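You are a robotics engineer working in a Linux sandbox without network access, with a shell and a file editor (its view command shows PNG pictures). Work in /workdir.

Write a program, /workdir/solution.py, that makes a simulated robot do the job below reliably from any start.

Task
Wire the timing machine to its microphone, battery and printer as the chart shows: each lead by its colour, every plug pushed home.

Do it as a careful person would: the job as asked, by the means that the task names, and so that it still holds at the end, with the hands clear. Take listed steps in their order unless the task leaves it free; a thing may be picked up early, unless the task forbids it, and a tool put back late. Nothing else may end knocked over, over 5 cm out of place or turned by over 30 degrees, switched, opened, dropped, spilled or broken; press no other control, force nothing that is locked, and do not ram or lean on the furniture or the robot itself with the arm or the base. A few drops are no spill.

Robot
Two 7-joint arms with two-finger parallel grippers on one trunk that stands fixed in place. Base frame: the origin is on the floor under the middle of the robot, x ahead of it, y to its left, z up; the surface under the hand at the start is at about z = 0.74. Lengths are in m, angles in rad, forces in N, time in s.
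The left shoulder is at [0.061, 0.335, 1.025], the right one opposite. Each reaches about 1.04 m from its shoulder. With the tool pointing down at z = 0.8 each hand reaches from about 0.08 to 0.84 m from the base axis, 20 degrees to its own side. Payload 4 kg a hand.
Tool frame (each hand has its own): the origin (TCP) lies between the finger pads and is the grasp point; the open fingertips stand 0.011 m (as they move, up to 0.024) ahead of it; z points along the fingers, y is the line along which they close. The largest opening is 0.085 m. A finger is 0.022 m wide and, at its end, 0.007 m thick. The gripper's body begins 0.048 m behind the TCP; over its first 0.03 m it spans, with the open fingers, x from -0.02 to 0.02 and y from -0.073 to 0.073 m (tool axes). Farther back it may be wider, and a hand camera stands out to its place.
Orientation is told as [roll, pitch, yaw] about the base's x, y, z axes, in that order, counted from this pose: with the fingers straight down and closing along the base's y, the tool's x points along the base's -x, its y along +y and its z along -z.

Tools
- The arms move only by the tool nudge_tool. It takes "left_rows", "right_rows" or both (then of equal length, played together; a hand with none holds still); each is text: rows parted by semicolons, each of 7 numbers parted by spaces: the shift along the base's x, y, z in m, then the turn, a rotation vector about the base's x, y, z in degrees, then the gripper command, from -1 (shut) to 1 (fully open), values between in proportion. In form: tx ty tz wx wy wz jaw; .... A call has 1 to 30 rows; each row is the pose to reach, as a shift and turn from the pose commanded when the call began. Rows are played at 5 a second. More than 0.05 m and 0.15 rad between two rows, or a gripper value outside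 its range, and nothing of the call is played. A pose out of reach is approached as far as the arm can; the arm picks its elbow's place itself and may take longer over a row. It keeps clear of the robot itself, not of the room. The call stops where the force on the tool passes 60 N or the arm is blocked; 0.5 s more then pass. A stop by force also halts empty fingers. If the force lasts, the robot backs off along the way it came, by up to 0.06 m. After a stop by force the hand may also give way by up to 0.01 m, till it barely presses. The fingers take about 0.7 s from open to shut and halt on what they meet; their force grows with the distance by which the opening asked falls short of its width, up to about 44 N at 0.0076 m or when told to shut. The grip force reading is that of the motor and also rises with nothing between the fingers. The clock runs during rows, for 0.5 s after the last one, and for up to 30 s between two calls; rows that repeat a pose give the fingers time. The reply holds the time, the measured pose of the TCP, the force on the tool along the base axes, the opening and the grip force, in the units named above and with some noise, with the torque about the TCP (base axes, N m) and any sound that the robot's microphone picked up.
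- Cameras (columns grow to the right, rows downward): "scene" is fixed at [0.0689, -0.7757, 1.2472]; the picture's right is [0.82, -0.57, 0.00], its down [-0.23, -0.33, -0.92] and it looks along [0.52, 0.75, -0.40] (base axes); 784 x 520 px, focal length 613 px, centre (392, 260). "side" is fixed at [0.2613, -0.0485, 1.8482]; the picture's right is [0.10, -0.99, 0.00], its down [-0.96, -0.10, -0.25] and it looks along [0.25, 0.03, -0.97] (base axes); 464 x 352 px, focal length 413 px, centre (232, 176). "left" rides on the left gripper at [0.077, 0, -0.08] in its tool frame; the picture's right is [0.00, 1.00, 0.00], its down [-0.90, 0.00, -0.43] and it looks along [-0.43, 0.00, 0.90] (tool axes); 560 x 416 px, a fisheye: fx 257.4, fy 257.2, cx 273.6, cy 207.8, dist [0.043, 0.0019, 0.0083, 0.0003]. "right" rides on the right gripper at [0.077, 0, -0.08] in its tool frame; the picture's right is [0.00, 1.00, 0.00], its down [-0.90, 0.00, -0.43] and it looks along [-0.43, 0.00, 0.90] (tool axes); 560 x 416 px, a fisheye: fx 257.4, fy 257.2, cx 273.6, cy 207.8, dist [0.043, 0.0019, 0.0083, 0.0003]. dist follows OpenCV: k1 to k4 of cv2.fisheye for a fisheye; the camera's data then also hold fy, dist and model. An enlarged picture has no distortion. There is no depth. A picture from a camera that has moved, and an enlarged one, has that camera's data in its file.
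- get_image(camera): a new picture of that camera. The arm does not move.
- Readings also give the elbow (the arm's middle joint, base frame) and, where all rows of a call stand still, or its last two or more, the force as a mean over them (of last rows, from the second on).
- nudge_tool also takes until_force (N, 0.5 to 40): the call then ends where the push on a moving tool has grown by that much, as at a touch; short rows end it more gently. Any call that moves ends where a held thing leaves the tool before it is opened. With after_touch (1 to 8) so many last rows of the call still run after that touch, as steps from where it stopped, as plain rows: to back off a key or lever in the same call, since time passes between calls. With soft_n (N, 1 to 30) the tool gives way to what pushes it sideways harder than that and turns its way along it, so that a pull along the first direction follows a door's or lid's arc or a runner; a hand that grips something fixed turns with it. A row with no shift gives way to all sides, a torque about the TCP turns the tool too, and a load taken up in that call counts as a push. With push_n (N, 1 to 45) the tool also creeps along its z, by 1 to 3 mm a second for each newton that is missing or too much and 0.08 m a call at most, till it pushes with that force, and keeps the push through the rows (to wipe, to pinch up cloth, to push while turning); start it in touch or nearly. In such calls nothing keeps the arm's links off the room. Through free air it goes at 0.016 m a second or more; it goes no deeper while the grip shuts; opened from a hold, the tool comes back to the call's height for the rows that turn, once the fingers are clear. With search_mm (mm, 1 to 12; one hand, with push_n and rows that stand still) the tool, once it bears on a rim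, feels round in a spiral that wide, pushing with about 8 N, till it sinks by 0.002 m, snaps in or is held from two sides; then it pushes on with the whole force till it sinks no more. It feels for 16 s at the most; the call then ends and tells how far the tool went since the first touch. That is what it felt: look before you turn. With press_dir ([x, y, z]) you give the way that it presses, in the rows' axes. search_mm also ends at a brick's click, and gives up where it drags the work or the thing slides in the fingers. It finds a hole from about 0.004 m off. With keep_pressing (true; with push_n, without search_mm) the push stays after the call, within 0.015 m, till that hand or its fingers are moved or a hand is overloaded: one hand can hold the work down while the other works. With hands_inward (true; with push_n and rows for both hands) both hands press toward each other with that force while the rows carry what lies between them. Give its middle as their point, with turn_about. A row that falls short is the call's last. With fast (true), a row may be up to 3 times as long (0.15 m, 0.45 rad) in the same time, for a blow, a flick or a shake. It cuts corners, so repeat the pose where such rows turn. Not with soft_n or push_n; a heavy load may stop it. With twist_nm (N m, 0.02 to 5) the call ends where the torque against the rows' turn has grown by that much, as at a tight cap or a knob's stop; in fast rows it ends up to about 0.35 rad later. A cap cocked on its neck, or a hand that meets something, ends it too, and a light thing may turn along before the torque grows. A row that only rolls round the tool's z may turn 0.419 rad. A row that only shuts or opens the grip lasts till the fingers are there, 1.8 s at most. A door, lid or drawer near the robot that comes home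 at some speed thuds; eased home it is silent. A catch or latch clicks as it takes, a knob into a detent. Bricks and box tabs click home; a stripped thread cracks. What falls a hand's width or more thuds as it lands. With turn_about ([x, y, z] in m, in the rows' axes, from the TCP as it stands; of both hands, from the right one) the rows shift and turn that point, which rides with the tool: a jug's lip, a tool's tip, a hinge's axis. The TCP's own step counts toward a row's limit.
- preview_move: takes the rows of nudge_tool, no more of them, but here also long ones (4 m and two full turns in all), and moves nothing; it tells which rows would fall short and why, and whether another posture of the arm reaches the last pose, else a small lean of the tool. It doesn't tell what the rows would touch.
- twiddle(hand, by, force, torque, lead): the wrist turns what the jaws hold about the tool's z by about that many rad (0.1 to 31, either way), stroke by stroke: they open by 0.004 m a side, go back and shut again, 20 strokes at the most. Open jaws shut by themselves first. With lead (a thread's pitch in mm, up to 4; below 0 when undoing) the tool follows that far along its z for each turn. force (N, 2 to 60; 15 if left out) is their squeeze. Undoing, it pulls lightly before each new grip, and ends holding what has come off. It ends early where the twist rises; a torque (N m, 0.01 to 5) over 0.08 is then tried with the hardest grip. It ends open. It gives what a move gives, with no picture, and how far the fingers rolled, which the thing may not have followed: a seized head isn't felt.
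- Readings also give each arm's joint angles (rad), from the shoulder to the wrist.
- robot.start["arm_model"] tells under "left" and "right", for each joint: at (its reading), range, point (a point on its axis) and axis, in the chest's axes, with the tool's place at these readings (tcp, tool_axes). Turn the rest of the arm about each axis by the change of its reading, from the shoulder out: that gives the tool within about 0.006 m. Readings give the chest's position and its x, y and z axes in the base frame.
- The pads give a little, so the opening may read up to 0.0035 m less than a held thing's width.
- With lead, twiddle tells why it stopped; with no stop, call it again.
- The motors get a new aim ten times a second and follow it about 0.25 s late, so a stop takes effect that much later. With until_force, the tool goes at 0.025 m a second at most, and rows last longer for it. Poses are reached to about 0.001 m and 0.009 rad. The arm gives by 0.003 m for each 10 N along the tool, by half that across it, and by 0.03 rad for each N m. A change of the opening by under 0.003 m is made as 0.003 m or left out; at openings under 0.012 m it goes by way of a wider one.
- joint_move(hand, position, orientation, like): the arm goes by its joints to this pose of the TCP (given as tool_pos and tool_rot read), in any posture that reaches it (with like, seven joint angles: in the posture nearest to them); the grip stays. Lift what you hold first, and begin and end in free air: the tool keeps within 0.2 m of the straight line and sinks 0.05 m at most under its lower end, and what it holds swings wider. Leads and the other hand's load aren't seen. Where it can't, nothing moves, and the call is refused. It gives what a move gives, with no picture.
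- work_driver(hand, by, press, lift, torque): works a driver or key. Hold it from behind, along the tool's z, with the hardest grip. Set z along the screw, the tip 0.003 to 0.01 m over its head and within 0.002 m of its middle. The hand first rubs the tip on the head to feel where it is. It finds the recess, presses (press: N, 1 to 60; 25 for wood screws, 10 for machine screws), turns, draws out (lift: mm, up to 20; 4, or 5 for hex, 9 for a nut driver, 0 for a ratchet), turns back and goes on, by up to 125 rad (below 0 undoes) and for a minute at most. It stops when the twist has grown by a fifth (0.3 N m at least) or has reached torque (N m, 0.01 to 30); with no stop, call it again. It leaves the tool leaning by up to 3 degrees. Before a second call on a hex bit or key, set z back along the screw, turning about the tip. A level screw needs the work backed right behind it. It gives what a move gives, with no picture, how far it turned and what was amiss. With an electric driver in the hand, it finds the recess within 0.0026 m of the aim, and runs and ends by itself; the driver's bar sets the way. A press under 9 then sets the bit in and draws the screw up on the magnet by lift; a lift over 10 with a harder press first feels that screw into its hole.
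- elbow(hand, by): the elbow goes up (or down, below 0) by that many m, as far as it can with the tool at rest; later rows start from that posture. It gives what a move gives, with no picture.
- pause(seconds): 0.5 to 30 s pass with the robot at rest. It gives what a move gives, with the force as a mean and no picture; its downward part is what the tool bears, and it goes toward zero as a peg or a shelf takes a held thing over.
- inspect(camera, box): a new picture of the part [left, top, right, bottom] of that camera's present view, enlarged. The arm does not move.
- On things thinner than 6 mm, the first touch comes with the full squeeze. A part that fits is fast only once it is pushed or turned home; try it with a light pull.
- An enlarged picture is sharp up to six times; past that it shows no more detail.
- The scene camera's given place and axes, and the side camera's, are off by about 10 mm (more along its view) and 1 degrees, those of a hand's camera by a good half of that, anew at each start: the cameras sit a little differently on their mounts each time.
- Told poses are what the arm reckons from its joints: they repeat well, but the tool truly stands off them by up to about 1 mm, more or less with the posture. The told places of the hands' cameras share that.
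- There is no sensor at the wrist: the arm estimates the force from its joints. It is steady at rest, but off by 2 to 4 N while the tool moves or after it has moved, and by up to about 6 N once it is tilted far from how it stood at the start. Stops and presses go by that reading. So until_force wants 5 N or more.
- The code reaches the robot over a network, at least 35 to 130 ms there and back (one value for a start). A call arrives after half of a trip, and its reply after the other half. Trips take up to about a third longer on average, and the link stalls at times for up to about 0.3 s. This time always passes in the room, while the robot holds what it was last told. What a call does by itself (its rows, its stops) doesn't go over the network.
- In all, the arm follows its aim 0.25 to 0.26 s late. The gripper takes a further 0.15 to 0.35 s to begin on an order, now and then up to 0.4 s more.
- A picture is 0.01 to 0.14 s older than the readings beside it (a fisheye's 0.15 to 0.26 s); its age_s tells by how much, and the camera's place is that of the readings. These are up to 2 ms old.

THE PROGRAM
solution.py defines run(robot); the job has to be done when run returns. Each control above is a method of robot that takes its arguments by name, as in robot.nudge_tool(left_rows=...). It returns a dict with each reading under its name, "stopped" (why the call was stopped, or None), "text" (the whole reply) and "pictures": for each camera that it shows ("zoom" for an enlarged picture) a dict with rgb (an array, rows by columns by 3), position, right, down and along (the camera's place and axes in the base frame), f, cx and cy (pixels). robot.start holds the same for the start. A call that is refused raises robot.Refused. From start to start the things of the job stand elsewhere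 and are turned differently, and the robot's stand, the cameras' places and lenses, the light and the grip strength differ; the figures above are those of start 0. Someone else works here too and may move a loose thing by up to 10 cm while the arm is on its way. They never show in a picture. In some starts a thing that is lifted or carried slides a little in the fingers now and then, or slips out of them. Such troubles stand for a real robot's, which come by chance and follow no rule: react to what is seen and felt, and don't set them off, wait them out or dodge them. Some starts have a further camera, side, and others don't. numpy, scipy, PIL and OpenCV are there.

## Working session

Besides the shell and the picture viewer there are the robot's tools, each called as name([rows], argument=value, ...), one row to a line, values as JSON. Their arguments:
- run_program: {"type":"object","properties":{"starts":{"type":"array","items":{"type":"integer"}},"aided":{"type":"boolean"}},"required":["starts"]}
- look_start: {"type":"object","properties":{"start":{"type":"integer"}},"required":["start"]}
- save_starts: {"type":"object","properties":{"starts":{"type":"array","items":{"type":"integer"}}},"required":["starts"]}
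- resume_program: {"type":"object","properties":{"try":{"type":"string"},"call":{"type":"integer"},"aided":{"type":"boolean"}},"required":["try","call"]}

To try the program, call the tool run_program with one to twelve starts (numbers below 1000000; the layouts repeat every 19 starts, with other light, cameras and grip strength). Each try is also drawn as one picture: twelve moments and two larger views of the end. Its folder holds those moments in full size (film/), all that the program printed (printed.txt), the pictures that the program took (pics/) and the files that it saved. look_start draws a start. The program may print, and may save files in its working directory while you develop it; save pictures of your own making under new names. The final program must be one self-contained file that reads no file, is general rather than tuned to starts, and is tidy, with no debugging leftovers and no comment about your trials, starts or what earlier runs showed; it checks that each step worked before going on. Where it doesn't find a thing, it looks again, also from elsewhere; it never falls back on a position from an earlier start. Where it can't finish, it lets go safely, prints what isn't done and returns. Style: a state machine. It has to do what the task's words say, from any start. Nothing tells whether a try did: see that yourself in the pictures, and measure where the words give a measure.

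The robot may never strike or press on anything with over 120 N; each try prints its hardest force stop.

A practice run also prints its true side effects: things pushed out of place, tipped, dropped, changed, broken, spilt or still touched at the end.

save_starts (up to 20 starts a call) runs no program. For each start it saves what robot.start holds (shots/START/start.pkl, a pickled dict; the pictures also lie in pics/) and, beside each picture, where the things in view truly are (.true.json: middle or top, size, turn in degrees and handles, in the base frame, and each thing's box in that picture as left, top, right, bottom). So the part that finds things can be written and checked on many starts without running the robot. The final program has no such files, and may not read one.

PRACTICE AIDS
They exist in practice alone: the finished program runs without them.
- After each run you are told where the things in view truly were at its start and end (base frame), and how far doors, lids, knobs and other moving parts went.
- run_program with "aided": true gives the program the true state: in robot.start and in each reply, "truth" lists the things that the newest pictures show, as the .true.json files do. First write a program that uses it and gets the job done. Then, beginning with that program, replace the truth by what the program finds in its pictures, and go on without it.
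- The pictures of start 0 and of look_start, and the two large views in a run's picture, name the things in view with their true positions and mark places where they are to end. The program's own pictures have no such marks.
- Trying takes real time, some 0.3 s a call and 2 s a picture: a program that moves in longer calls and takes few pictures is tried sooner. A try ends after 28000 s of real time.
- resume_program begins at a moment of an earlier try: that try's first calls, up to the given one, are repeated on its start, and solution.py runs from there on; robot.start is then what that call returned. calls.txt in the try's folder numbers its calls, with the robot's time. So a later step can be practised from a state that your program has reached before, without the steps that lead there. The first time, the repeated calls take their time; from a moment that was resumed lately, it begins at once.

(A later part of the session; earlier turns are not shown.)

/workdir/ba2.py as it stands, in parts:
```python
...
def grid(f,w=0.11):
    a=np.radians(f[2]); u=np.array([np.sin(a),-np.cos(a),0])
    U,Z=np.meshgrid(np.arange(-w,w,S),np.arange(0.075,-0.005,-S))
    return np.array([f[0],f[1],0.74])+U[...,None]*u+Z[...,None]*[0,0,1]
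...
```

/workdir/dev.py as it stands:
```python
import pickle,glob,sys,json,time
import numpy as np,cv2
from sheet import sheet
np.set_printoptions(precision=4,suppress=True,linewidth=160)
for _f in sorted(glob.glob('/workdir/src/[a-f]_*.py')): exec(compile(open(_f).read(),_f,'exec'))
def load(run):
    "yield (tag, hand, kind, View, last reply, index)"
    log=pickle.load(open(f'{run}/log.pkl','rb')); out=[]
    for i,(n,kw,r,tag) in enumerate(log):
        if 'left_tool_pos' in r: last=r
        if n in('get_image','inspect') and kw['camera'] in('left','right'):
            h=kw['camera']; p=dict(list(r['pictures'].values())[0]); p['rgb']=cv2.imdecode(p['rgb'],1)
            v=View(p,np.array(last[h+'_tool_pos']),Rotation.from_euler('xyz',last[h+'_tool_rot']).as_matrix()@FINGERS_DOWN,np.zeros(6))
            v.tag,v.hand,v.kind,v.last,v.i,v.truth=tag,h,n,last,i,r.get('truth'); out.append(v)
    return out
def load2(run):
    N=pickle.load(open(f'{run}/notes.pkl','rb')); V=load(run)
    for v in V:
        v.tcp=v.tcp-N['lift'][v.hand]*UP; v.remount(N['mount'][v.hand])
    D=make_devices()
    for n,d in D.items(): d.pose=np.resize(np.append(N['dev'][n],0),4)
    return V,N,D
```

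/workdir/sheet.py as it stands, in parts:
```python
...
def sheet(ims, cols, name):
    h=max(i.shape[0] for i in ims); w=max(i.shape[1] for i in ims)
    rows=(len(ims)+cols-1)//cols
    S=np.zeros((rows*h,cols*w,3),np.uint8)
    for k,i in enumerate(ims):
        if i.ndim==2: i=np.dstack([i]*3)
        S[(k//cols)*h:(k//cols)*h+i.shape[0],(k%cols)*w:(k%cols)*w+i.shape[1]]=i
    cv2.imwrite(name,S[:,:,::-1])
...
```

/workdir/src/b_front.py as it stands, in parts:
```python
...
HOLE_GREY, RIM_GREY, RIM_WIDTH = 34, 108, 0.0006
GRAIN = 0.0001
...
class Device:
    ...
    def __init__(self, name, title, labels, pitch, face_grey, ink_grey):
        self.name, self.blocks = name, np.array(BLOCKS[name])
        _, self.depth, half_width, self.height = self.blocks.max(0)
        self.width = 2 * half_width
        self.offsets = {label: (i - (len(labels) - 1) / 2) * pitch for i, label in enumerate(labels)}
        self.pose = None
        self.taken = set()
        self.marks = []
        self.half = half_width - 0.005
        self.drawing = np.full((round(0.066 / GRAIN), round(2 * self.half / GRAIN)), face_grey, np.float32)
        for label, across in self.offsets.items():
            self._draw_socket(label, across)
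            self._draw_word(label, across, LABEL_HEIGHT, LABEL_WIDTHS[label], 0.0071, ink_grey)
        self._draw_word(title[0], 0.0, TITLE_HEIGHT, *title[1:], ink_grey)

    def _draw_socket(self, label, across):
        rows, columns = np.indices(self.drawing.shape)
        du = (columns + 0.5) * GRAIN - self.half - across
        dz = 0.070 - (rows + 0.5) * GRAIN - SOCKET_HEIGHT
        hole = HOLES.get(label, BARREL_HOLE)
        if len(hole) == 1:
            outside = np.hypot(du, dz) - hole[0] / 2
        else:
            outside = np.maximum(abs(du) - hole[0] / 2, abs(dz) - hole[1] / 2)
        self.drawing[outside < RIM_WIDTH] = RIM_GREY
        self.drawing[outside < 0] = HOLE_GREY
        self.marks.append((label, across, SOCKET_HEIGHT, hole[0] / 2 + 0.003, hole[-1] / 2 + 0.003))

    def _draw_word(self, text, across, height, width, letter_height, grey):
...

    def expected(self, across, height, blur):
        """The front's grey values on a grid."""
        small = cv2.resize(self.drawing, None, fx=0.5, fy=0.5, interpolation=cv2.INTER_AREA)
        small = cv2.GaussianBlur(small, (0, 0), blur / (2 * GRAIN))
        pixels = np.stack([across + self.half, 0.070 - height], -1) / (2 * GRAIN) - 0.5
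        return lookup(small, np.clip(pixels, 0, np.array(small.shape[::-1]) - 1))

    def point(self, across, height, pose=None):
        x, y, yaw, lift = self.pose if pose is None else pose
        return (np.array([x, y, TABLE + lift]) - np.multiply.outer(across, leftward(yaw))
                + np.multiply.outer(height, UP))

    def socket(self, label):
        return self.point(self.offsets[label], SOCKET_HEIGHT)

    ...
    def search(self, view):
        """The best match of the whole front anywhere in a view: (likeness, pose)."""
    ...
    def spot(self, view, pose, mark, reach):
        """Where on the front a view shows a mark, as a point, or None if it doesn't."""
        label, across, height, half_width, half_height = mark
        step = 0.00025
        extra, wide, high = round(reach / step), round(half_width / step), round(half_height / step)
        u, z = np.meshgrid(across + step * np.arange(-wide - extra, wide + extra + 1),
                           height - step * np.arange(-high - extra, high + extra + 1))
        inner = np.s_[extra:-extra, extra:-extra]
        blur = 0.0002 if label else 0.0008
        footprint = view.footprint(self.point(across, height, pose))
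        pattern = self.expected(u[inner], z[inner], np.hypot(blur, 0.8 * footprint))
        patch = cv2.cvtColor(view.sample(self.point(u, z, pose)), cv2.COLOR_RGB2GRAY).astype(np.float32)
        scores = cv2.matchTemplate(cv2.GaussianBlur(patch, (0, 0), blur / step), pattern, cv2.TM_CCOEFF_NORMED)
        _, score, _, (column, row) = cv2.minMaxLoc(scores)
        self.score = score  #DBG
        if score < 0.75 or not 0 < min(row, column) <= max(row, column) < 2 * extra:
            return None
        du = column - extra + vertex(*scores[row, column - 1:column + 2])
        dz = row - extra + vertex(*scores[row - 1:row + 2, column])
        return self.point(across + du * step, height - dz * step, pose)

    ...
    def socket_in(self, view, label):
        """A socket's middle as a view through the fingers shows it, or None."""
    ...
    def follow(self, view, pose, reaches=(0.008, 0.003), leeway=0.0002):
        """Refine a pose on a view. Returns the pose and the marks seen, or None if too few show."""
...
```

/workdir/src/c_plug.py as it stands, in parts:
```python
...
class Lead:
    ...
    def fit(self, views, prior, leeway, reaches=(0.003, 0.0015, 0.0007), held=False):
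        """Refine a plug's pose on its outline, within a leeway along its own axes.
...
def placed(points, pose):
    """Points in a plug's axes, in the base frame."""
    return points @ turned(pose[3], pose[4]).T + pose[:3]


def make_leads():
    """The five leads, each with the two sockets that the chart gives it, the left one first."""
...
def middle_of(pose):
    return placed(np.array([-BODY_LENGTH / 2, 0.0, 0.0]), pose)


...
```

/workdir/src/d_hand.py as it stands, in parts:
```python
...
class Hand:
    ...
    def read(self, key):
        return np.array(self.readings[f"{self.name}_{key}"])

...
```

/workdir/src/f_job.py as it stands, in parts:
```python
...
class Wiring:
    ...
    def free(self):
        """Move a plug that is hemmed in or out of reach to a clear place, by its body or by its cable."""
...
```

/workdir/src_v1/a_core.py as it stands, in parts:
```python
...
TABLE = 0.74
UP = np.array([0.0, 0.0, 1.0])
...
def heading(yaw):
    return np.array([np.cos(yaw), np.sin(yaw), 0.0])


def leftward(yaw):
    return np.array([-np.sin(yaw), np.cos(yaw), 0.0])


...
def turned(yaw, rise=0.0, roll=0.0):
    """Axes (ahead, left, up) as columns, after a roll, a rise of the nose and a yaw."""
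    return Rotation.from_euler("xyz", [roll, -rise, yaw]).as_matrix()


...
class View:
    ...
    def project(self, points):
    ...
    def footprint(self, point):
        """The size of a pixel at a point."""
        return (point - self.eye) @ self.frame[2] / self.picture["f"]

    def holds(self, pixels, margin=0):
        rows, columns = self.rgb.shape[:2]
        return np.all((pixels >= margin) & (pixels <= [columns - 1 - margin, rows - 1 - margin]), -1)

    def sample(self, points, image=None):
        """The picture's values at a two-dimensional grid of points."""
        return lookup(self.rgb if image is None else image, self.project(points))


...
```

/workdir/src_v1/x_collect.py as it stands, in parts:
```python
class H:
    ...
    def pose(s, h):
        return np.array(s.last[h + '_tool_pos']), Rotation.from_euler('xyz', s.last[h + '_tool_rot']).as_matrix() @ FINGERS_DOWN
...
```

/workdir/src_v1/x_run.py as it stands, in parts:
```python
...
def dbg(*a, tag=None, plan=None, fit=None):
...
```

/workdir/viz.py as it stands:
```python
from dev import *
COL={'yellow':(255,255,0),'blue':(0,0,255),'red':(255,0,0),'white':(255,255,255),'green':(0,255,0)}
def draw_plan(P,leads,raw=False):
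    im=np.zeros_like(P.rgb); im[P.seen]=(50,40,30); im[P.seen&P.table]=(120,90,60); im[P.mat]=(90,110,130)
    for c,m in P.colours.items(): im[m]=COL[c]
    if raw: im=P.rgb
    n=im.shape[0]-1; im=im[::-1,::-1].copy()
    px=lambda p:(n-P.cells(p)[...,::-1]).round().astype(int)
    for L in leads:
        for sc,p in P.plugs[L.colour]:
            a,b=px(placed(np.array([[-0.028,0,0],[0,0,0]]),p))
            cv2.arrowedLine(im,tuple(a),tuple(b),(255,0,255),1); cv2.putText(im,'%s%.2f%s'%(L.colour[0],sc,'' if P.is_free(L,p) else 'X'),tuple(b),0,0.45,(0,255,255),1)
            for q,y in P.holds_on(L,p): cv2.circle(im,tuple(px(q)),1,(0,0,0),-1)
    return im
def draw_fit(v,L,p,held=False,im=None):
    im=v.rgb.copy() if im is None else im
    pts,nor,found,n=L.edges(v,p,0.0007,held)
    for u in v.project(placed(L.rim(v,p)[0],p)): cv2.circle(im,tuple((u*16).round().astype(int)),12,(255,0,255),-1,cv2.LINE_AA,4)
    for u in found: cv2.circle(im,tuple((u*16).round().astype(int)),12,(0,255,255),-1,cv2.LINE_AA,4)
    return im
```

```bash
cd /workdir; cat > t25.py <<'E'
from dev import *
ims=[]
for run in ['runs/010_start3','runs/010_start0','runs/010_start6']:
    V,N,D=load2(run); d=D['microphone']
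    top=d.point(0.0,0.10)+0.058*heading(d.pose[2])
    c=[]
    for v in V:
        P=np.array([top+[i*.05,j*.05,k] for i in(-1,1) for j in(-1,1) for k in (-.03,.015)])
        px=v.project(P)
        if v.holds(px,0).all() and (top-v.eye)@v.frame[2]>0.05: c.append((v.footprint(top),v,px))
    c.sort(key=lambda a:a[0])
    print(run,[(v.i,round(f*1000,2),(v.eye-top).round(2).tolist()) for f,v,_ in c[:8]])
    for f,v,px in c[:1]+c[len(c)//2:len(c)//2+1]:
        lo=px.min(0).astype(int); hi=px.max(0).astype(int)
        im=v.rgb[lo[1]:hi[1],lo[0]:hi[0]]; s=400/max(im.shape[:2]); ims.append(cv2.resize(im,None,fx=s,fy=s,interpolation=cv2.INTER_CUBIC))
sheet(ims,3,'v/a.png')
E
python t25.py
```

```text
runs/010_start3 [(8, np.float64(0.83), [-0.37, -0.11, 0.16])]
runs/010_start0 [(953, np.float64(0.71), [-0.28, -0.05, 0.13]), (8, np.float64(0.83), [-0.38, 0.07, 0.15]), (933, np.float64(0.84), [-0.38, 0.07, 0.15]), (943, np.float64(0.91), [-0.45, -0.07, 0.15]), (6, np.float64(0.92), [-0.4, -0.11, 0.14]), (931, np.float64(0.93), [-0.4, -0.11, 0.14]), (941, np.float64(0.98), [-0.47, -0.13, 0.14]), (963, np.float64(0.99), [-0.36, -0.29, 0.13])]
runs/010_start6 [(6, np.float64(0.69), [-0.28, -0.07, 0.15])]
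```

View /workdir/v/a.png

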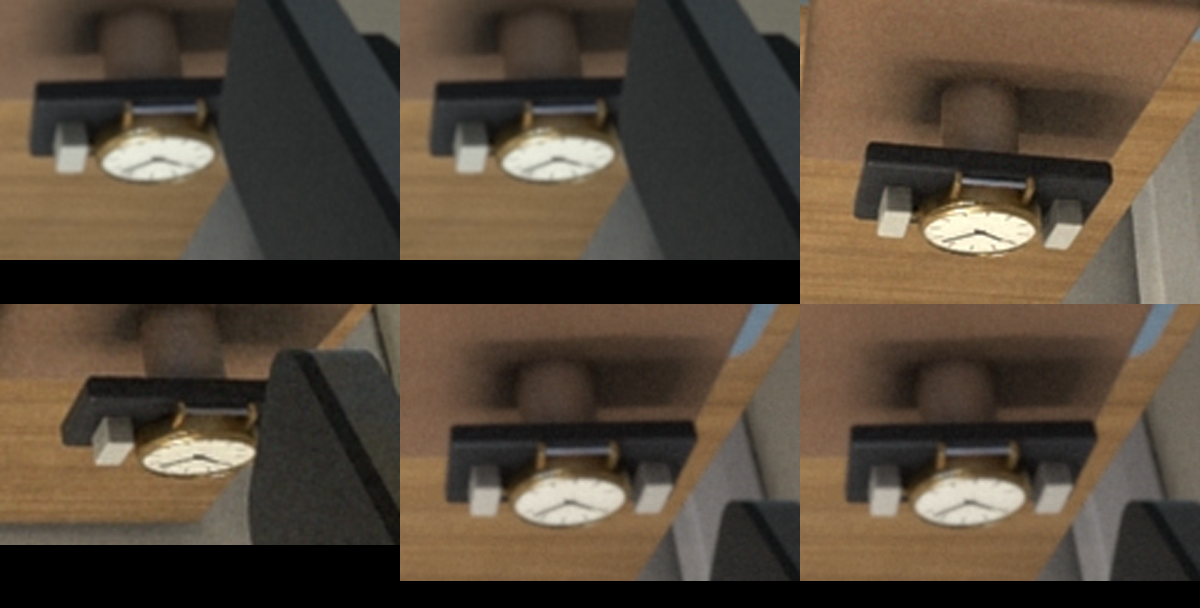

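```bash
cd /workdir; for s in 0 1 3 6; do echo == $s; grep "aim plug" runs/010_start$s/dbg.txt | cut -c1-150; done; python - <<'E'
import pickle,numpy as np,collections
C=collections.Counter()
for s in (0,1,3,6):
    log=pickle.load(open(f'/workdir/runs/010_start{s}/log.pkl','rb'))
    for i,(n,kw,r,tag) in enumerate(log):
        if 'until_force' in kw: C[(tag.split()[0],round(kw['until_force']) if kw['until_force']<16 else 99,bool(r['stopped']))]+=1
print(sorted(C.items()))
E
```

```text
== 0
104 aim plug [ 0.057  0.03   0.012  0.477 -0.105] 1.0000 socket [0.131 0.798 0.438] 0.9944
181 aim plug [ 0.212 -0.07  -0.152  1.317 -0.281] 1.0000 socket [ 0.009  0.282 -0.044] 0.9604
267 aim plug [-0.396  0.067  0.183  0.167  0.745] 0.8676 socket [-0.121  0.012 -0.263] 0.9300
390 aim plug [-0.216  0.094  0.124  0.5    0.721] 0.9420 socket [-0.06   0.319 -0.128] 0.9869
453 aim plug [-0.421 -0.01   0.955  0.514  0.703] 1.0000 socket [-0.021 -0.027 -0.047] 0.9356
522 aim plug [-0.017 -0.017  0.029  0.033 -0.003] 0.6557 socket [-0.182  0.17  -0.39 ] 0.9725
630 aim plug [ 0.034  0.005  0.032  0.138 -0.002] 0.5806 socket [ 0.017  0.369 -0.127] 0.9370
731 aim plug [-0.137 -0.035  0.185  0.569  0.166] 1.0000 socket [-0.103  0.246 -0.178] 0.9400
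775 aim plug [-0.108  0.008  0.097 -0.007  0.13 ] 1.0000 socket [-0.13  -0.137 -0.213] 0.9767
== 1
114 aim plug [-0.303 -0.058  0.162 -0.072  0.174] 1.0000 socket [-0.005 -0.083 -0.043] 0.9907
153 aim plug [-0.034 -0.023 -0.035  0.814  0.004] 1.0000 socket [-0.063 -0.459 -0.157] 0.9603
221 aim plug [-0.16   0.019  0.1    0.06   0.699] 0.9853 socket [-0.218 -0.305 -0.496] 0.9183
366 aim plug [-0.181 -0.029  0.08   0.08   0.73 ] 0.9118 socket [-0.041 -0.138 -0.136] 0.9827
449 aim plug [-0.23  -0.07   0.136  0.526  0.233] 1.0000 socket [-0.209  0.172 -0.454] 0.9012
490 aim plug [-0.267 -0.032  0.225 -0.779  0.283] 1.0000 socket [ 0.047 -0.253  0.032] 0.9894
610 aim plug [ 0.006  0.005 -0.048  0.275 -0.336] 0.8065 socket [ 0.026 -0.173  0.007] 0.9820
693 aim plug [-0.012  0.134  0.003  0.171  0.004] 0.7097 socket [-0.046  0.498 -0.059] 0.9154
741 aim plug [-0.243  0.008  0.234  0.434  0.311] 1.0000 socket [0.022 0.433 0.083] 0.9078
835 aim plug [-0.028 -0.01   0.004 -0.884  0.003] 1.0000 socket [-0.216 -0.155 -0.47 ] 0.9598
954 aim plug [-0.041  0.018  0.01  -0.192  0.034] 1.0000 socket [-0.056 -0.262 -0.206] 0.9914
== 3
98 aim plug [-0.19  -0.028  0.567  0.032  0.453] 0.8065 socket [ 0.009 -0.186  0.03 ] 0.9378
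207 aim plug [ 0.284 -0.085 -0.105 -0.375 -0.279] 0.9677 socket [-0.133 -0.216 -0.186] 0.9844
251 aim plug [-0.199 -0.08   0.062  0.079 -0.006] 0.6230 socket [0.061 1.083 0.037] 0.9648
320 aim plug [ 0.037 -0.082  0.145 -0.039 -0.008] 0.4167 socket [-0.04  -0.281  0.001] 0.9429
363 aim plug [-0.403 -0.004  0.544 -0.253  0.634] 0.9091 socket None 0.4534
395 aim plug [-0.003  0.08   0.059 -0.192 -0.012] 1.0000 socket [-0.201 -0.166 -0.424] 0.9851
512 aim plug [ 0.512 -0.074 -0.261  0.255 -0.607] 1.0000 socket None 0.6156
544 aim plug [ 0.11  -0.034 -0.02  -0.065 -0.003] 0.5000 socket [ 0.052 -0.066  0.114] 0.9291
616 aim plug [ 0.495  0.02  -0.272 -0.321 -0.588] 1.0000 socket [-0.022  0.083 -0.044] 0.9631
684 aim plug [ 0.304  0.022 -0.248  0.031  0.154] 0.8923 socket [-0.057  0.219 -0.106] 0.9162
829 aim plug [ 0.08  -0.052 -0.132  0.091  0.195] 0.9091 socket [-0.005 -0.396  0.007] 0.9917
909 aim plug [ 0.319 -0.051 -0.15  -0.594 -0.324] 1.0000 socket [-0.068  0.014 -0.151] 0.9918
1005 aim plug [ 0.545 -0.059 -0.292 -0.082 -0.627] 1.0000 socket None 0.6803
1039 aim plug [ 0.397  0.009 -0.256  0.198 -0.533] 1.0000 socket None 0.6916
1070 aim plug [-0.201  0.051  0.422 -0.487  0.366] 1.0000 socket None 0.6671
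== 6
106 aim plug [ 0.154 -0.054 -0.078 -0.002 -0.006] 0.6452 socket [ 0.073 -0.003  0.172] 0.9193
212 aim plug [-0.103 -0.101  0.049 -0.415  0.073] 0.8485 socket [0.026 0.587 0.059] 0.9584
336 aim plug [ 0.116 -0.018 -0.094 -0.729 -0.169] 1.0000 socket [0.135 0.777 0.009] 0.9866
451 aim plug [ 0.054  0.013 -0.003 -0.108 -0.104] 1.0000 socket [-0.003  0.49   0.024] 0.9417
494 aim plug [ 0.214 -0.018 -0.129  0.25   0.153] 0.8955 socket [-0.106 -0.013 -0.201] 0.9858
533 aim plug [ 0.113 -0.016 -0.004 -0.221 -0.138] 1.0000 socket [-0.103 -0.16  -0.122] 0.9881
572 aim plug [ 0.091  0.022  0.051  0.072 -0.095] 1.0000 socket [0.144 0.29  0.217] 0.9073
670 aim plug [ 0.021 -0.075 -0.024 -0.023 -0.046] 0.6935 socket [0.258 0.168 0.472] 0.9811
781 aim plug [ 0.075  0.024 -0.073  0.333  0.469] 0.9710 socket [0.051 0.273 0.106] 0.8529
831 aim plug [ 0.155  0.06  -0.009  0.296 -0.065] 0.5455 socket [0.065 0.384 0.033] 0.8610
[(('BRACE', 9, False), 7), (('BRACE', 9, True), 33), (('BRACE', 12, False), 40), (('CARRY', 10, False), 46), (('CARRY', 15, False), 46), (('FREE', 7, False), 8), (('FREE', 7, True), 2), (('FREE', 9, False), 5), (('FREE', 12, False), 5), (('FREE', 15, False), 5), (('GRASP', 7, False), 46), (('GRASP', 9, False), 46), (('PRESS', 7, False), 25), (('PRESS', 9, False), 25), (('PRESS', 9, True), 2), (('PRESS', 11, False), 2), (('PRESS', 12, False), 2), (('PRESS', 12, True), 1), (('PRESS', 13, True), 1), (('PRESS', 14, False), 1), (('PRESS', 14, True), 2), (('PRESS', 16, False), 1), (('PRESS', 16, True), 2), (('PRESS', 99, False), 23), (('PRESS', 99, True), 43), (('PUSH', 7, False), 36), (('PUSH', 7, True), 4), (('PUSH', 9, False), 19), (('PUSH', 9, True), 9), (('PUSH', 13, True), 1), (('PUSH', 15, True), 1), (('PUSH', 16, True), 2), (('PUSH', 99, False), 3), (('PUSH',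 99, True), 14), (('PUT_DOWN', 7, False), 5), (('PUT_DOWN', 12, False), 5), (('SWAP', 9, False), 23), (('SWAP', 9, True), 41), (('SWAP', 12, False), 64)]
```

```bash
cd /workdir; cat > t26.py <<'E'
from dev import *
import re
ims=[]
for s,idx in ((3,(363,512,1005,1070,395,616)),(6,(781,831,106,212)),(1,(449,741))):
    run=f'runs/010_start{s}'; V,N,D=load2(run); V={v.i:v for v in V}; L={l.colour:l for l in make_leads()}
    for i in idx:
        f=[f for f in N['fits'] if f[0]=='fit' and f[1]==i][0]; v=V[i]; v.tcp,v.axes,v.eye,v.frame=f[4:8]; p=f[9]
        c=p[:3]+(L[f[8]].tip_length+0.02)*heading(p[3])
        u,z=np.meshgrid(np.arange(-0.015,0.015,0.0001),np.arange(0.012,-0.012,-0.0001))
        im=v.sample(c-u[...,None]*leftward(p[3])+z[...,None]*UP).copy()
        cv2.putText(im,f'{s}:{i} {f[8]}',(5,20),0,0.6,(255,0,0),2); ims.append(im)
sheet(ims,4,'v/a.png')
E
python t26.py
```

```text
(no output)
```

View /workdir/v/a.png

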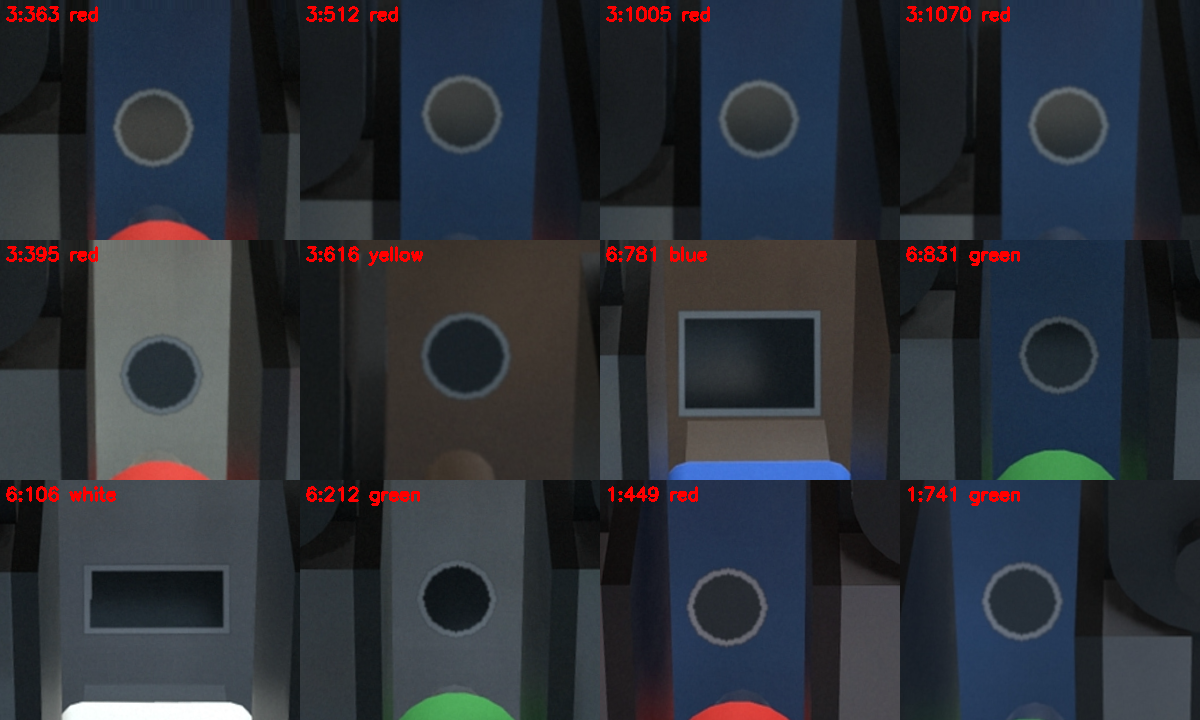

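```bash
cd /workdir; cp -r src src_v2; cat t22.py; python - <<'E'
import re
p='/workdir/src/b_front.py'; s=open(p).read()
s=s.replace("""        self.drawing = np.full((round(0.066 / GRAIN), round(2 * self.half / GRAIN)), face_grey, np.float32)
""","""        self.drawing = np.full((round(0.066 / GRAIN), round(2 * self.half / GRAIN)), face_grey, np.float32)
        self.holes = np.zeros_like(self.drawing)
""")
s=s.replace("""        self.drawing[outside < 0] = HOLE_GREY
""","""        self.drawing[outside < 0] = HOLE_GREY
        self.holes[outside < 0] = 1.0
""")
s=s.replace('''    def expected(self, across, height, blur):
        """The front's grey values on a grid."""
        small = cv2.resize(self.drawing, None, fx=0.5, fy=0.5, interpolation=cv2.INTER_AREA)
''','''    def expected(self, across, height, blur, holes=False):
        """The front's grey values on a grid, or only its holes."""
        small = cv2.resize(self.holes if holes else self.drawing, None, fx=0.5, fy=0.5, interpolation=cv2.INTER_AREA)
''')
s=s.replace('''        footprint = view.footprint(self.point(across, height, pose))
        pattern = self.expected(u[inner], z[inner], np.hypot(blur, 0.8 * footprint))
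        patch = cv2.cvtColor(view.sample(self.point(u, z, pose)), cv2.COLOR_RGB2GRAY).astype(np.float32)
        scores = cv2.matchTemplate(cv2.GaussianBlur(patch, (0, 0), blur / step), pattern, cv2.TM_CCOEFF_NORMED)
''','''        spread = np.hypot(blur, 0.8 * view.footprint(self.point(across, height, pose)))
        pattern = self.expected(u[inner], z[inner], spread)
        seen = cv2.cvtColor(view.sample(self.point(u, z, pose)), cv2.COLOR_RGB2GRAY).astype(np.float32)
        seen = cv2.GaussianBlur(seen, (0, 0), blur / step)
        scores = cv2.matchTemplate(seen, pattern, cv2.TM_CCOEFF_NORMED)
        if label:
            # Light may fall into a hole, so its brightness is left free.
            inside = self.expected(u[inner], z[inner], spread, holes=True)
            inside -= np.float32(np.polyfit(pattern.ravel(), inside.ravel(), 1)[0]) * pattern
            scores = np.where(scores > 0, np.hypot(scores, cv2.matchTemplate(seen, inside, cv2.TM_CCOEFF_NORMED)), 0)
''')
open(p,'w').write(s)
E
cat > t27.py <<'E'
from dev import *
import re
for s in (0,1,3,6):
    run=f'runs/010_start{s}'; V,N,D=load2(run); V={v.i:v for v in V}; L={l.colour:l for l in make_leads()}
    lines=open(run+'/dbg.txt').read().split('\n'); out=[]
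    for ln in lines:
        w=ln.split()
        if len(w)>3 and w[1]=='locate':
            name=re.match(r'\d+ locate ([a-z ]+) \d',ln)[1]; i=int(w[0]); v=V[i]
            pose=np.array(re.search(r'\[(.*?)\]',ln)[1].split(),float); d=D[name]; d.taken=set()
            f=d.follow(v,pose,(0.004,0.0015)); 
            if f: d.pose=f[0]*[1,1,1,0]
        if len(w)>3 and w[1]=='==' and w[2]=='AIM': lead,end=L[w[3]],int(w[4])
        if len(w)>3 and w[1]=='aim':
            i=int(w[0]); v=V[i]; name,label=lead.sockets[end]; d=D[name]
            p=d.socket_in(v,label); old=re.search(r'socket (.*)',ln)[1]
            print(s,i,lead.colour,name,None if p is None else ((p-d.socket(label))*1000).round(2),'%.2f'%d.score,'old',old)
E
python t27.py
```

```text
from dev import *
for run in sys.argv[1:]:
    V=load(run); last=None; print(run)
    for k,v in enumerate(V):
        if not v.truth: continue
        w=v.tag.split()
        if w[0] in('GRASP','AIM') and v.last[v.hand+'_finger_gap']<0.0175:
            c=[t for t in v.truth if t['name']==w[1]+' plug']
            if not c: continue
            t=min(c,key=lambda t:np.linalg.norm(np.array(t['centre'])-v.tcp))
            rot=v.last[v.hand+'_tool_rot']
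            o=(np.array(t['centre'])-v.tcp)@turned(rot[2])*1000
            rec=np.array([*o,t['tilt']-90,t['yaw']+90-np.degrees(rot[2]),np.degrees(rot[1])])
            if w[0]=='GRASP': last=rec
            elif last is not None: print(v.i,w[1],v.hand[0],'tilt',last[3],'->',rec[3],'d',(rec-last).round(1))
0 104 yellow timing machine [0.13 0.8  0.44] 1.00 old [0.131 0.798 0.438] 0.9944
0 181 yellow microphone [ 0.01  0.28 -0.04] 0.97 old [ 0.009  0.282 -0.044] 0.9604
0 267 blue microphone [-0.12  0.01 -0.27] 0.95 old [-0.121  0.012 -0.263] 0.9300
0 390 blue timing machine [-0.06  0.32 -0.12] 0.99 old [-0.06   0.319 -0.128] 0.9869
0 453 red battery [-0.02 -0.03 -0.05] 0.94 old [-0.021 -0.027 -0.047] 0.9356
0 522 white timing machine [-0.18  0.16 -0.39] 0.99 old [-0.182  0.17  -0.39 ] 0.9725
0 630 white printer [ 0.02  0.37 -0.13] 0.95 old [ 0.017  0.369 -0.127] 0.9370
0 731 green battery [-0.1   0.25 -0.18] 0.95 old [-0.103  0.246 -0.178] 0.9400
0 775 green printer [-0.13 -0.14 -0.21] 0.98 old [-0.13  -0.137 -0.213] 0.9767
1 114 yellow timing machine [-0.01 -0.08 -0.04] 1.00 old [-0.005 -0.083 -0.043] 0.9907
1 153 yellow microphone [-0.06 -0.46 -0.16] 0.96 old [-0.063 -0.459 -0.157] 0.9603
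1 221 blue microphone [-0.22 -0.3  -0.5 ] 0.94 old [-0.218 -0.305 -0.496] 0.9183
1 366 blue timing machine [-0.04 -0.14 -0.13] 0.98 old [-0.041 -0.138 -0.136] 0.9827
1 449 red battery [-0.21  0.17 -0.45] 0.91 old [-0.209  0.172 -0.454] 0.9012
1 490 red timing machine [ 0.05 -0.26  0.03] 0.99 old [ 0.047 -0.253  0.032] 0.9894
1 610 white timing machine [ 0.03 -0.18  0.01] 0.99 old [ 0.026 -0.173  0.007] 0.9820
1 693 white printer [-0.04  0.48 -0.06] 0.95 old [-0.046  0.498 -0.059] 0.9154
1 741 green battery [0.02 0.43 0.08] 0.92 old [0.022 0.433 0.083] 0.9078
1 835 green printer [-0.22 -0.16 -0.47] 0.97 old [-0.216 -0.155 -0.47 ] 0.9598
1 954 red timing machine [-0.05 -0.33 -0.22] 0.99 old [-0.056 -0.262 -0.206] 0.9914
3 98 green battery [ 0.01 -0.19  0.03] 0.95 old [ 0.009 -0.186  0.03 ] 0.9378
3 207 green printer [-0.13 -0.22 -0.18] 0.99 old [-0.133 -0.216 -0.186] 0.9844
3 251 white timing machine [0.06 1.07 0.04] 0.97 old [0.061 1.083 0.037] 0.9648
3 320 white printer [-0.04 -0.28 -0.  ] 0.96 old [-0.04  -0.281  0.001] 0.9429
3 363 red battery [0.05 0.87 0.09] 0.88 old None 0.4534
3 395 red timing machine [-0.2  -0.16 -0.42] 0.99 old [-0.201 -0.166 -0.424] 0.9851
3 512 red battery [-0.02  0.54 -0.08] 0.87 old None 0.6156
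3 544 white printer [ 0.05 -0.07  0.11] 0.95 old [ 0.052 -0.066  0.114] 0.9291
3 616 yellow microphone [-0.02  0.08 -0.05] 0.97 old [-0.022  0.083 -0.044] 0.9631
3 684 blue microphone [-0.06  0.22 -0.11] 0.94 old [-0.057  0.219 -0.106] 0.9162
3 829 blue timing machine [-0.   -0.4   0.01] 0.99 old [-0.005 -0.396  0.007] 0.9917
3 909 yellow timing machine [-0.07  0.02 -0.15] 0.99 old [-0.068  0.014 -0.151] 0.9918
3 1005 red battery [-0.07  0.15 -0.15] 0.85 old None 0.6803
3 1039 red battery [-0.02  0.01 -0.03] 0.87 old None 0.6916
3 1070 red battery [-0.    0.12 -0.01] 0.86 old None 0.6671
6 106 white printer [ 0.08 -0.01  0.18] 0.95 old [ 0.073 -0.003  0.172] 0.9193
6 212 green printer [0.03 0.59 0.07] 0.98 old [0.026 0.587 0.059] 0.9584
6 336 yellow timing machine [0.13 0.77 0.  ] 0.99 old [0.135 0.777 0.009] 0.9866
6 451 yellow microphone [-0.    0.49  0.02] 0.99 old [-0.003  0.49   0.024] 0.9417
6 494 blue timing machine [-0.1  -0.02 -0.2 ] 0.99 old [-0.106 -0.013 -0.201] 0.9858
6 533 red timing machine [-0.1  -0.16 -0.12] 0.99 old [-0.103 -0.16  -0.122] 0.9881
6 572 red battery [0.14 0.29 0.22] 0.95 old [0.144 0.29  0.217] 0.9073
6 670 white timing machine [0.26 0.17 0.47] 0.99 old [0.258 0.168 0.472] 0.9811
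6 781 blue microphone [0.04 0.26 0.09] 0.89 old [0.051 0.273 0.106] 0.8529
6 831 green battery [0.06 0.39 0.03] 0.88 old [0.065 0.384 0.033] 0.8610
```

```bash
cd /workdir; cat > t28.py <<'E'
from dev import *
np.set_printoptions(precision=1,suppress=True,floatmode='fixed')
L={l.colour:l for l in make_leads()}
L['white'].contrast=np.array([1.0,0,-0.65],np.float32)
rows=[]
for s in (0,1,3,6):
    run=f'runs/010_start{s}'; V,N,D=load2(run); V={v.i:v for v in V}
    for f in N['fits']:
        if f[0]!='fit' or f[2] not in('closed','aim plug','two views'): continue
        v=V[f[1]]; v.tcp,v.axes,v.eye,v.frame=f[4:8]; l=L[f[8]]; p=f[9].copy(); held=f[10]
        if not held: p[2]=TABLE+l.thickness/2
        c=[t for t in v.truth if t['name']==l.colour+' plug']
        if not c: continue
        t=min(c,key=lambda t:np.linalg.norm(np.array(t['centre'])-v.tcp))
        mid=np.array([(l.tip_length-0.038)/2,0,0]); R=turned(p[3]); out=[]
        for lw in ([0.0005,0.002,0.0004,0.003,0.002],[0.0005,0.002,0.003,0.003,0.2],[0.003,0.002,0.003,0.003,0.2]):
            lw=np.array(lw)
            if not held: lw[3]=0.1; lw[0]=0.003 if lw[2]<0.001 else lw[0]
            q,sh=l.fit([v],p,lw,held=held)
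            e=(placed(mid,q)+N['lift'][v.hand]*UP*0-t['centre'])@R*1000
            out.append([e[0],e[2],np.degrees(q[4]),sh])
        rows.append((f[2],l.colour,s,f[1],t['tilt'],np.array(out)))
pickle.dump(rows,open('v/t28.pkl','wb'))
for kind in ('two views','closed','aim plug'):
    for c in L:
        A=np.array([r[5] for r in rows if r[0]==kind and r[1]==c])
        print(kind,c,len(A),' | '.join('x%5.1f±%.1f z%5.1f±%.1f p%5.1f±%.1f s%.2f'%(A[:,k,0].mean(),A[:,k,0].std(),A[:,k,1].mean(),A[:,k,1].std(),A[:,k,2].mean(),A[:,k,2].std(),A[:,k,3].min()) for k in range(3)))
for r in rows:
    if r[0]=='aim plug' and (r[4]!=90 or abs(r[5][2,2])>1): print(r[1:5],r[5][1],r[5][2])
E
python t28.py
```

```text
two views yellow 10 x -0.0±0.6 z  0.4±0.4 p  0.0±0.0 s0.99 | x -0.1±0.7 z  0.5±0.3 p  0.0±0.6 s0.99 | x  0.0±0.7 z  0.3±0.3 p  0.3±0.7 s0.99
two views blue 8 x  0.6±0.4 z -0.2±0.3 p  0.0±0.0 s1.00 | x  0.8±0.4 z -0.4±0.3 p  0.5±0.2 s1.00 | x  1.0±0.4 z -0.6±0.3 p  0.7±0.2 s1.00
two views red 15 x  0.3±0.4 z -0.5±0.2 p  0.0±0.0 s0.97 | x  0.2±0.4 z -0.4±0.4 p  0.0±0.8 s0.97 | x  0.5±0.4 z -0.7±0.4 p  0.5±0.7 s0.97
two views white 11 x  0.2±0.6 z -0.4±0.3 p -0.0±0.0 s0.84 | x  0.2±0.6 z -0.1±0.4 p -1.9±2.5 s1.00 | x  0.3±0.7 z -0.1±0.2 p -1.9±2.3 s1.00
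two views green 10 x  0.7±0.6 z -0.7±0.3 p  0.0±0.0 s0.88 | x  0.7±0.4 z -0.7±0.3 p -0.3±1.8 s1.00 | x  0.9±0.4 z -0.9±0.3 p -0.1±1.8 s1.00
closed yellow 8 x -0.5±0.8 z  0.2±0.5 p  0.0±0.1 s0.87 | x -0.5±0.8 z  0.3±0.5 p -0.1±0.4 s0.90 | x -0.9±0.8 z  0.4±0.5 p -0.5±0.6 s0.90
closed blue 8 x  0.4±0.6 z -0.6±0.2 p  0.0±0.0 s0.80 | x  0.5±0.6 z -0.7±0.1 p  0.5±0.6 s0.82 | x  0.7±0.5 z -0.8±0.2 p  0.7±0.6 s0.85
closed red 13 x -0.3±0.5 z -0.3±0.4 p  0.0±0.0 s0.91 | x -0.4±0.5 z -0.1±0.5 p -0.3±0.9 s0.91 | x -0.9±0.5 z  0.2±0.4 p -0.8±0.8 s0.91
closed white 9 x  0.1±1.2 z -0.2±0.8 p -0.0±0.0 s0.56 | x  0.1±1.2 z -0.0±1.0 p -0.7±2.5 s0.80 | x -0.2±0.5 z  0.2±0.3 p -1.0±2.0 s0.87
closed green 8 x -0.1±0.7 z -0.4±0.3 p  0.0±0.0 s0.55 | x -0.0±0.6 z -0.4±0.2 p -0.4±1.9 s0.90 | x -0.3±0.8 z -0.2±0.4 p -0.6±1.8 s0.90
aim plug yellow 8 x -0.3±0.5 z -0.1±0.4 p  0.0±0.1 s1.00 | x -0.4±0.4 z  0.0±0.3 p -0.2±0.2 s1.00 | x -0.8±0.4 z  0.2±0.3 p -0.6±0.4 s1.00
aim plug blue 8 x  0.3±0.3 z -0.3±0.3 p  0.1±0.1 s0.89 | x  0.5±0.3 z -0.5±0.3 p  0.7±0.6 s0.91 | x  0.8±0.2 z -0.7±0.2 p  0.9±0.5 s0.91
aim plug red 12 x -0.3±0.7 z  0.1±0.7 p -0.1±0.2 s1.00 | x -0.3±0.5 z  0.1±0.6 p -0.1±1.1 s1.00 | x -0.7±0.5 z  0.4±0.6 p -0.4±1.2 s1.00
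aim plug white 9 x -0.0±1.1 z -0.2±0.7 p  0.0±0.1 s0.57 | x -0.1±1.2 z -0.1±1.2 p -0.6±3.2 s0.68 | x  0.2±1.1 z -0.3±1.1 p -0.4±2.6 s0.70
aim plug green 8 x -0.2±0.4 z  0.2±0.5 p -0.0±0.1 s0.55 | x -0.2±0.4 z  0.2±0.5 p -0.3±2.0 s0.85 | x -0.1±0.5 z  0.1±0.5 p -0.2±2.3 s0.85
('blue', 0, 267, 92) [ 0.4 -0.8  2.2  1.0] [ 0.4 -0.9  2.3  1.0]
('green', 3, 98, 93) [0.1 0.1 2.5 1.0] [ 0.8 -0.6  3.5  1.0]
('white', 3, 320, 94) [ 3.0 -3.2  6.6  0.7] [ 1.6 -2.1  5.2  0.7]
('red', 3, 363, 93) [-1.0  1.3  2.2  1.0] [-1.1  1.4  2.1  1.0]
('red', 3, 512, 88) [ 0.0  0.2 -1.6  1.0] [-0.9  0.9 -2.5  1.0]
('white', 3, 544, 84) [-0.8  0.3 -6.1  0.7] [ 2.4 -2.1 -4.1  0.7]
('yellow', 3, 616, 89) [ 0.2 -0.6 -0.5  1.0] [-0.7 -0.0 -1.6  1.0]
('blue', 3, 684, 90) [ 0.2 -0.2  0.5  0.9] [ 0.7 -0.6  1.1  0.9]
('red', 3, 1005, 88) [ 0.3 -0.0 -1.9  1.0] [-0.0  0.3 -2.3  1.0]
('red', 3, 1039, 88) [-0.2  0.1 -0.8  1.0] [-0.8  0.7 -1.5  1.0]
('red', 3, 1070, 91) [-1.1  0.8  0.3  1.0] [-1.1  0.8  0.2  1.0]
('white', 6, 670, 86) [ 0.8  0.5 -4.0  1.0] [ 0.8  0.5 -3.9  1.0]
('green', 6, 831, 85) [-0.1  0.8 -5.2  1.0] [-0.3  0.9 -5.3  1.0]
```

```bash
cd /workdir; cat > t29.py <<'E'
from viz import *
L={l.colour:l for l in make_leads()}; l=L['white']; l.contrast=np.array([1.0,0,-0.65],np.float32); ims=[]
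for s,idx in ((3,(320,544,251)),(0,(630,)),(6,(670,106))):
    run=f'runs/010_start{s}'; V,N,D=load2(run); V={v.i:v for v in V}
    for i in idx:
        f=[f for f in N['fits'] if f[0]=='fit' and f[1]==i][0]; v=V[i]; v.tcp,v.axes,v.eye,v.frame=f[4:8]
        q,sh=l.fit([v],f[9],np.array([0.003,0.002,0.003,0.003,0.2]),held=True)
        im=draw_fit(v,l,q,True); c=v.project(middle_of(q)).astype(int); im=im[max(c[1]-130,0):c[1]+130,max(c[0]-130,0):c[0]+130]
        im=cv2.resize(im,None,fx=1.5,fy=1.5); cv2.putText(im,f'{s}:{i} {sh:.2f}',(5,20),0,0.6,(255,0,0),2); ims.append(im)
sheet(ims,3,'v/a.png')
E
python t29.py
```

```text
(no output)
```

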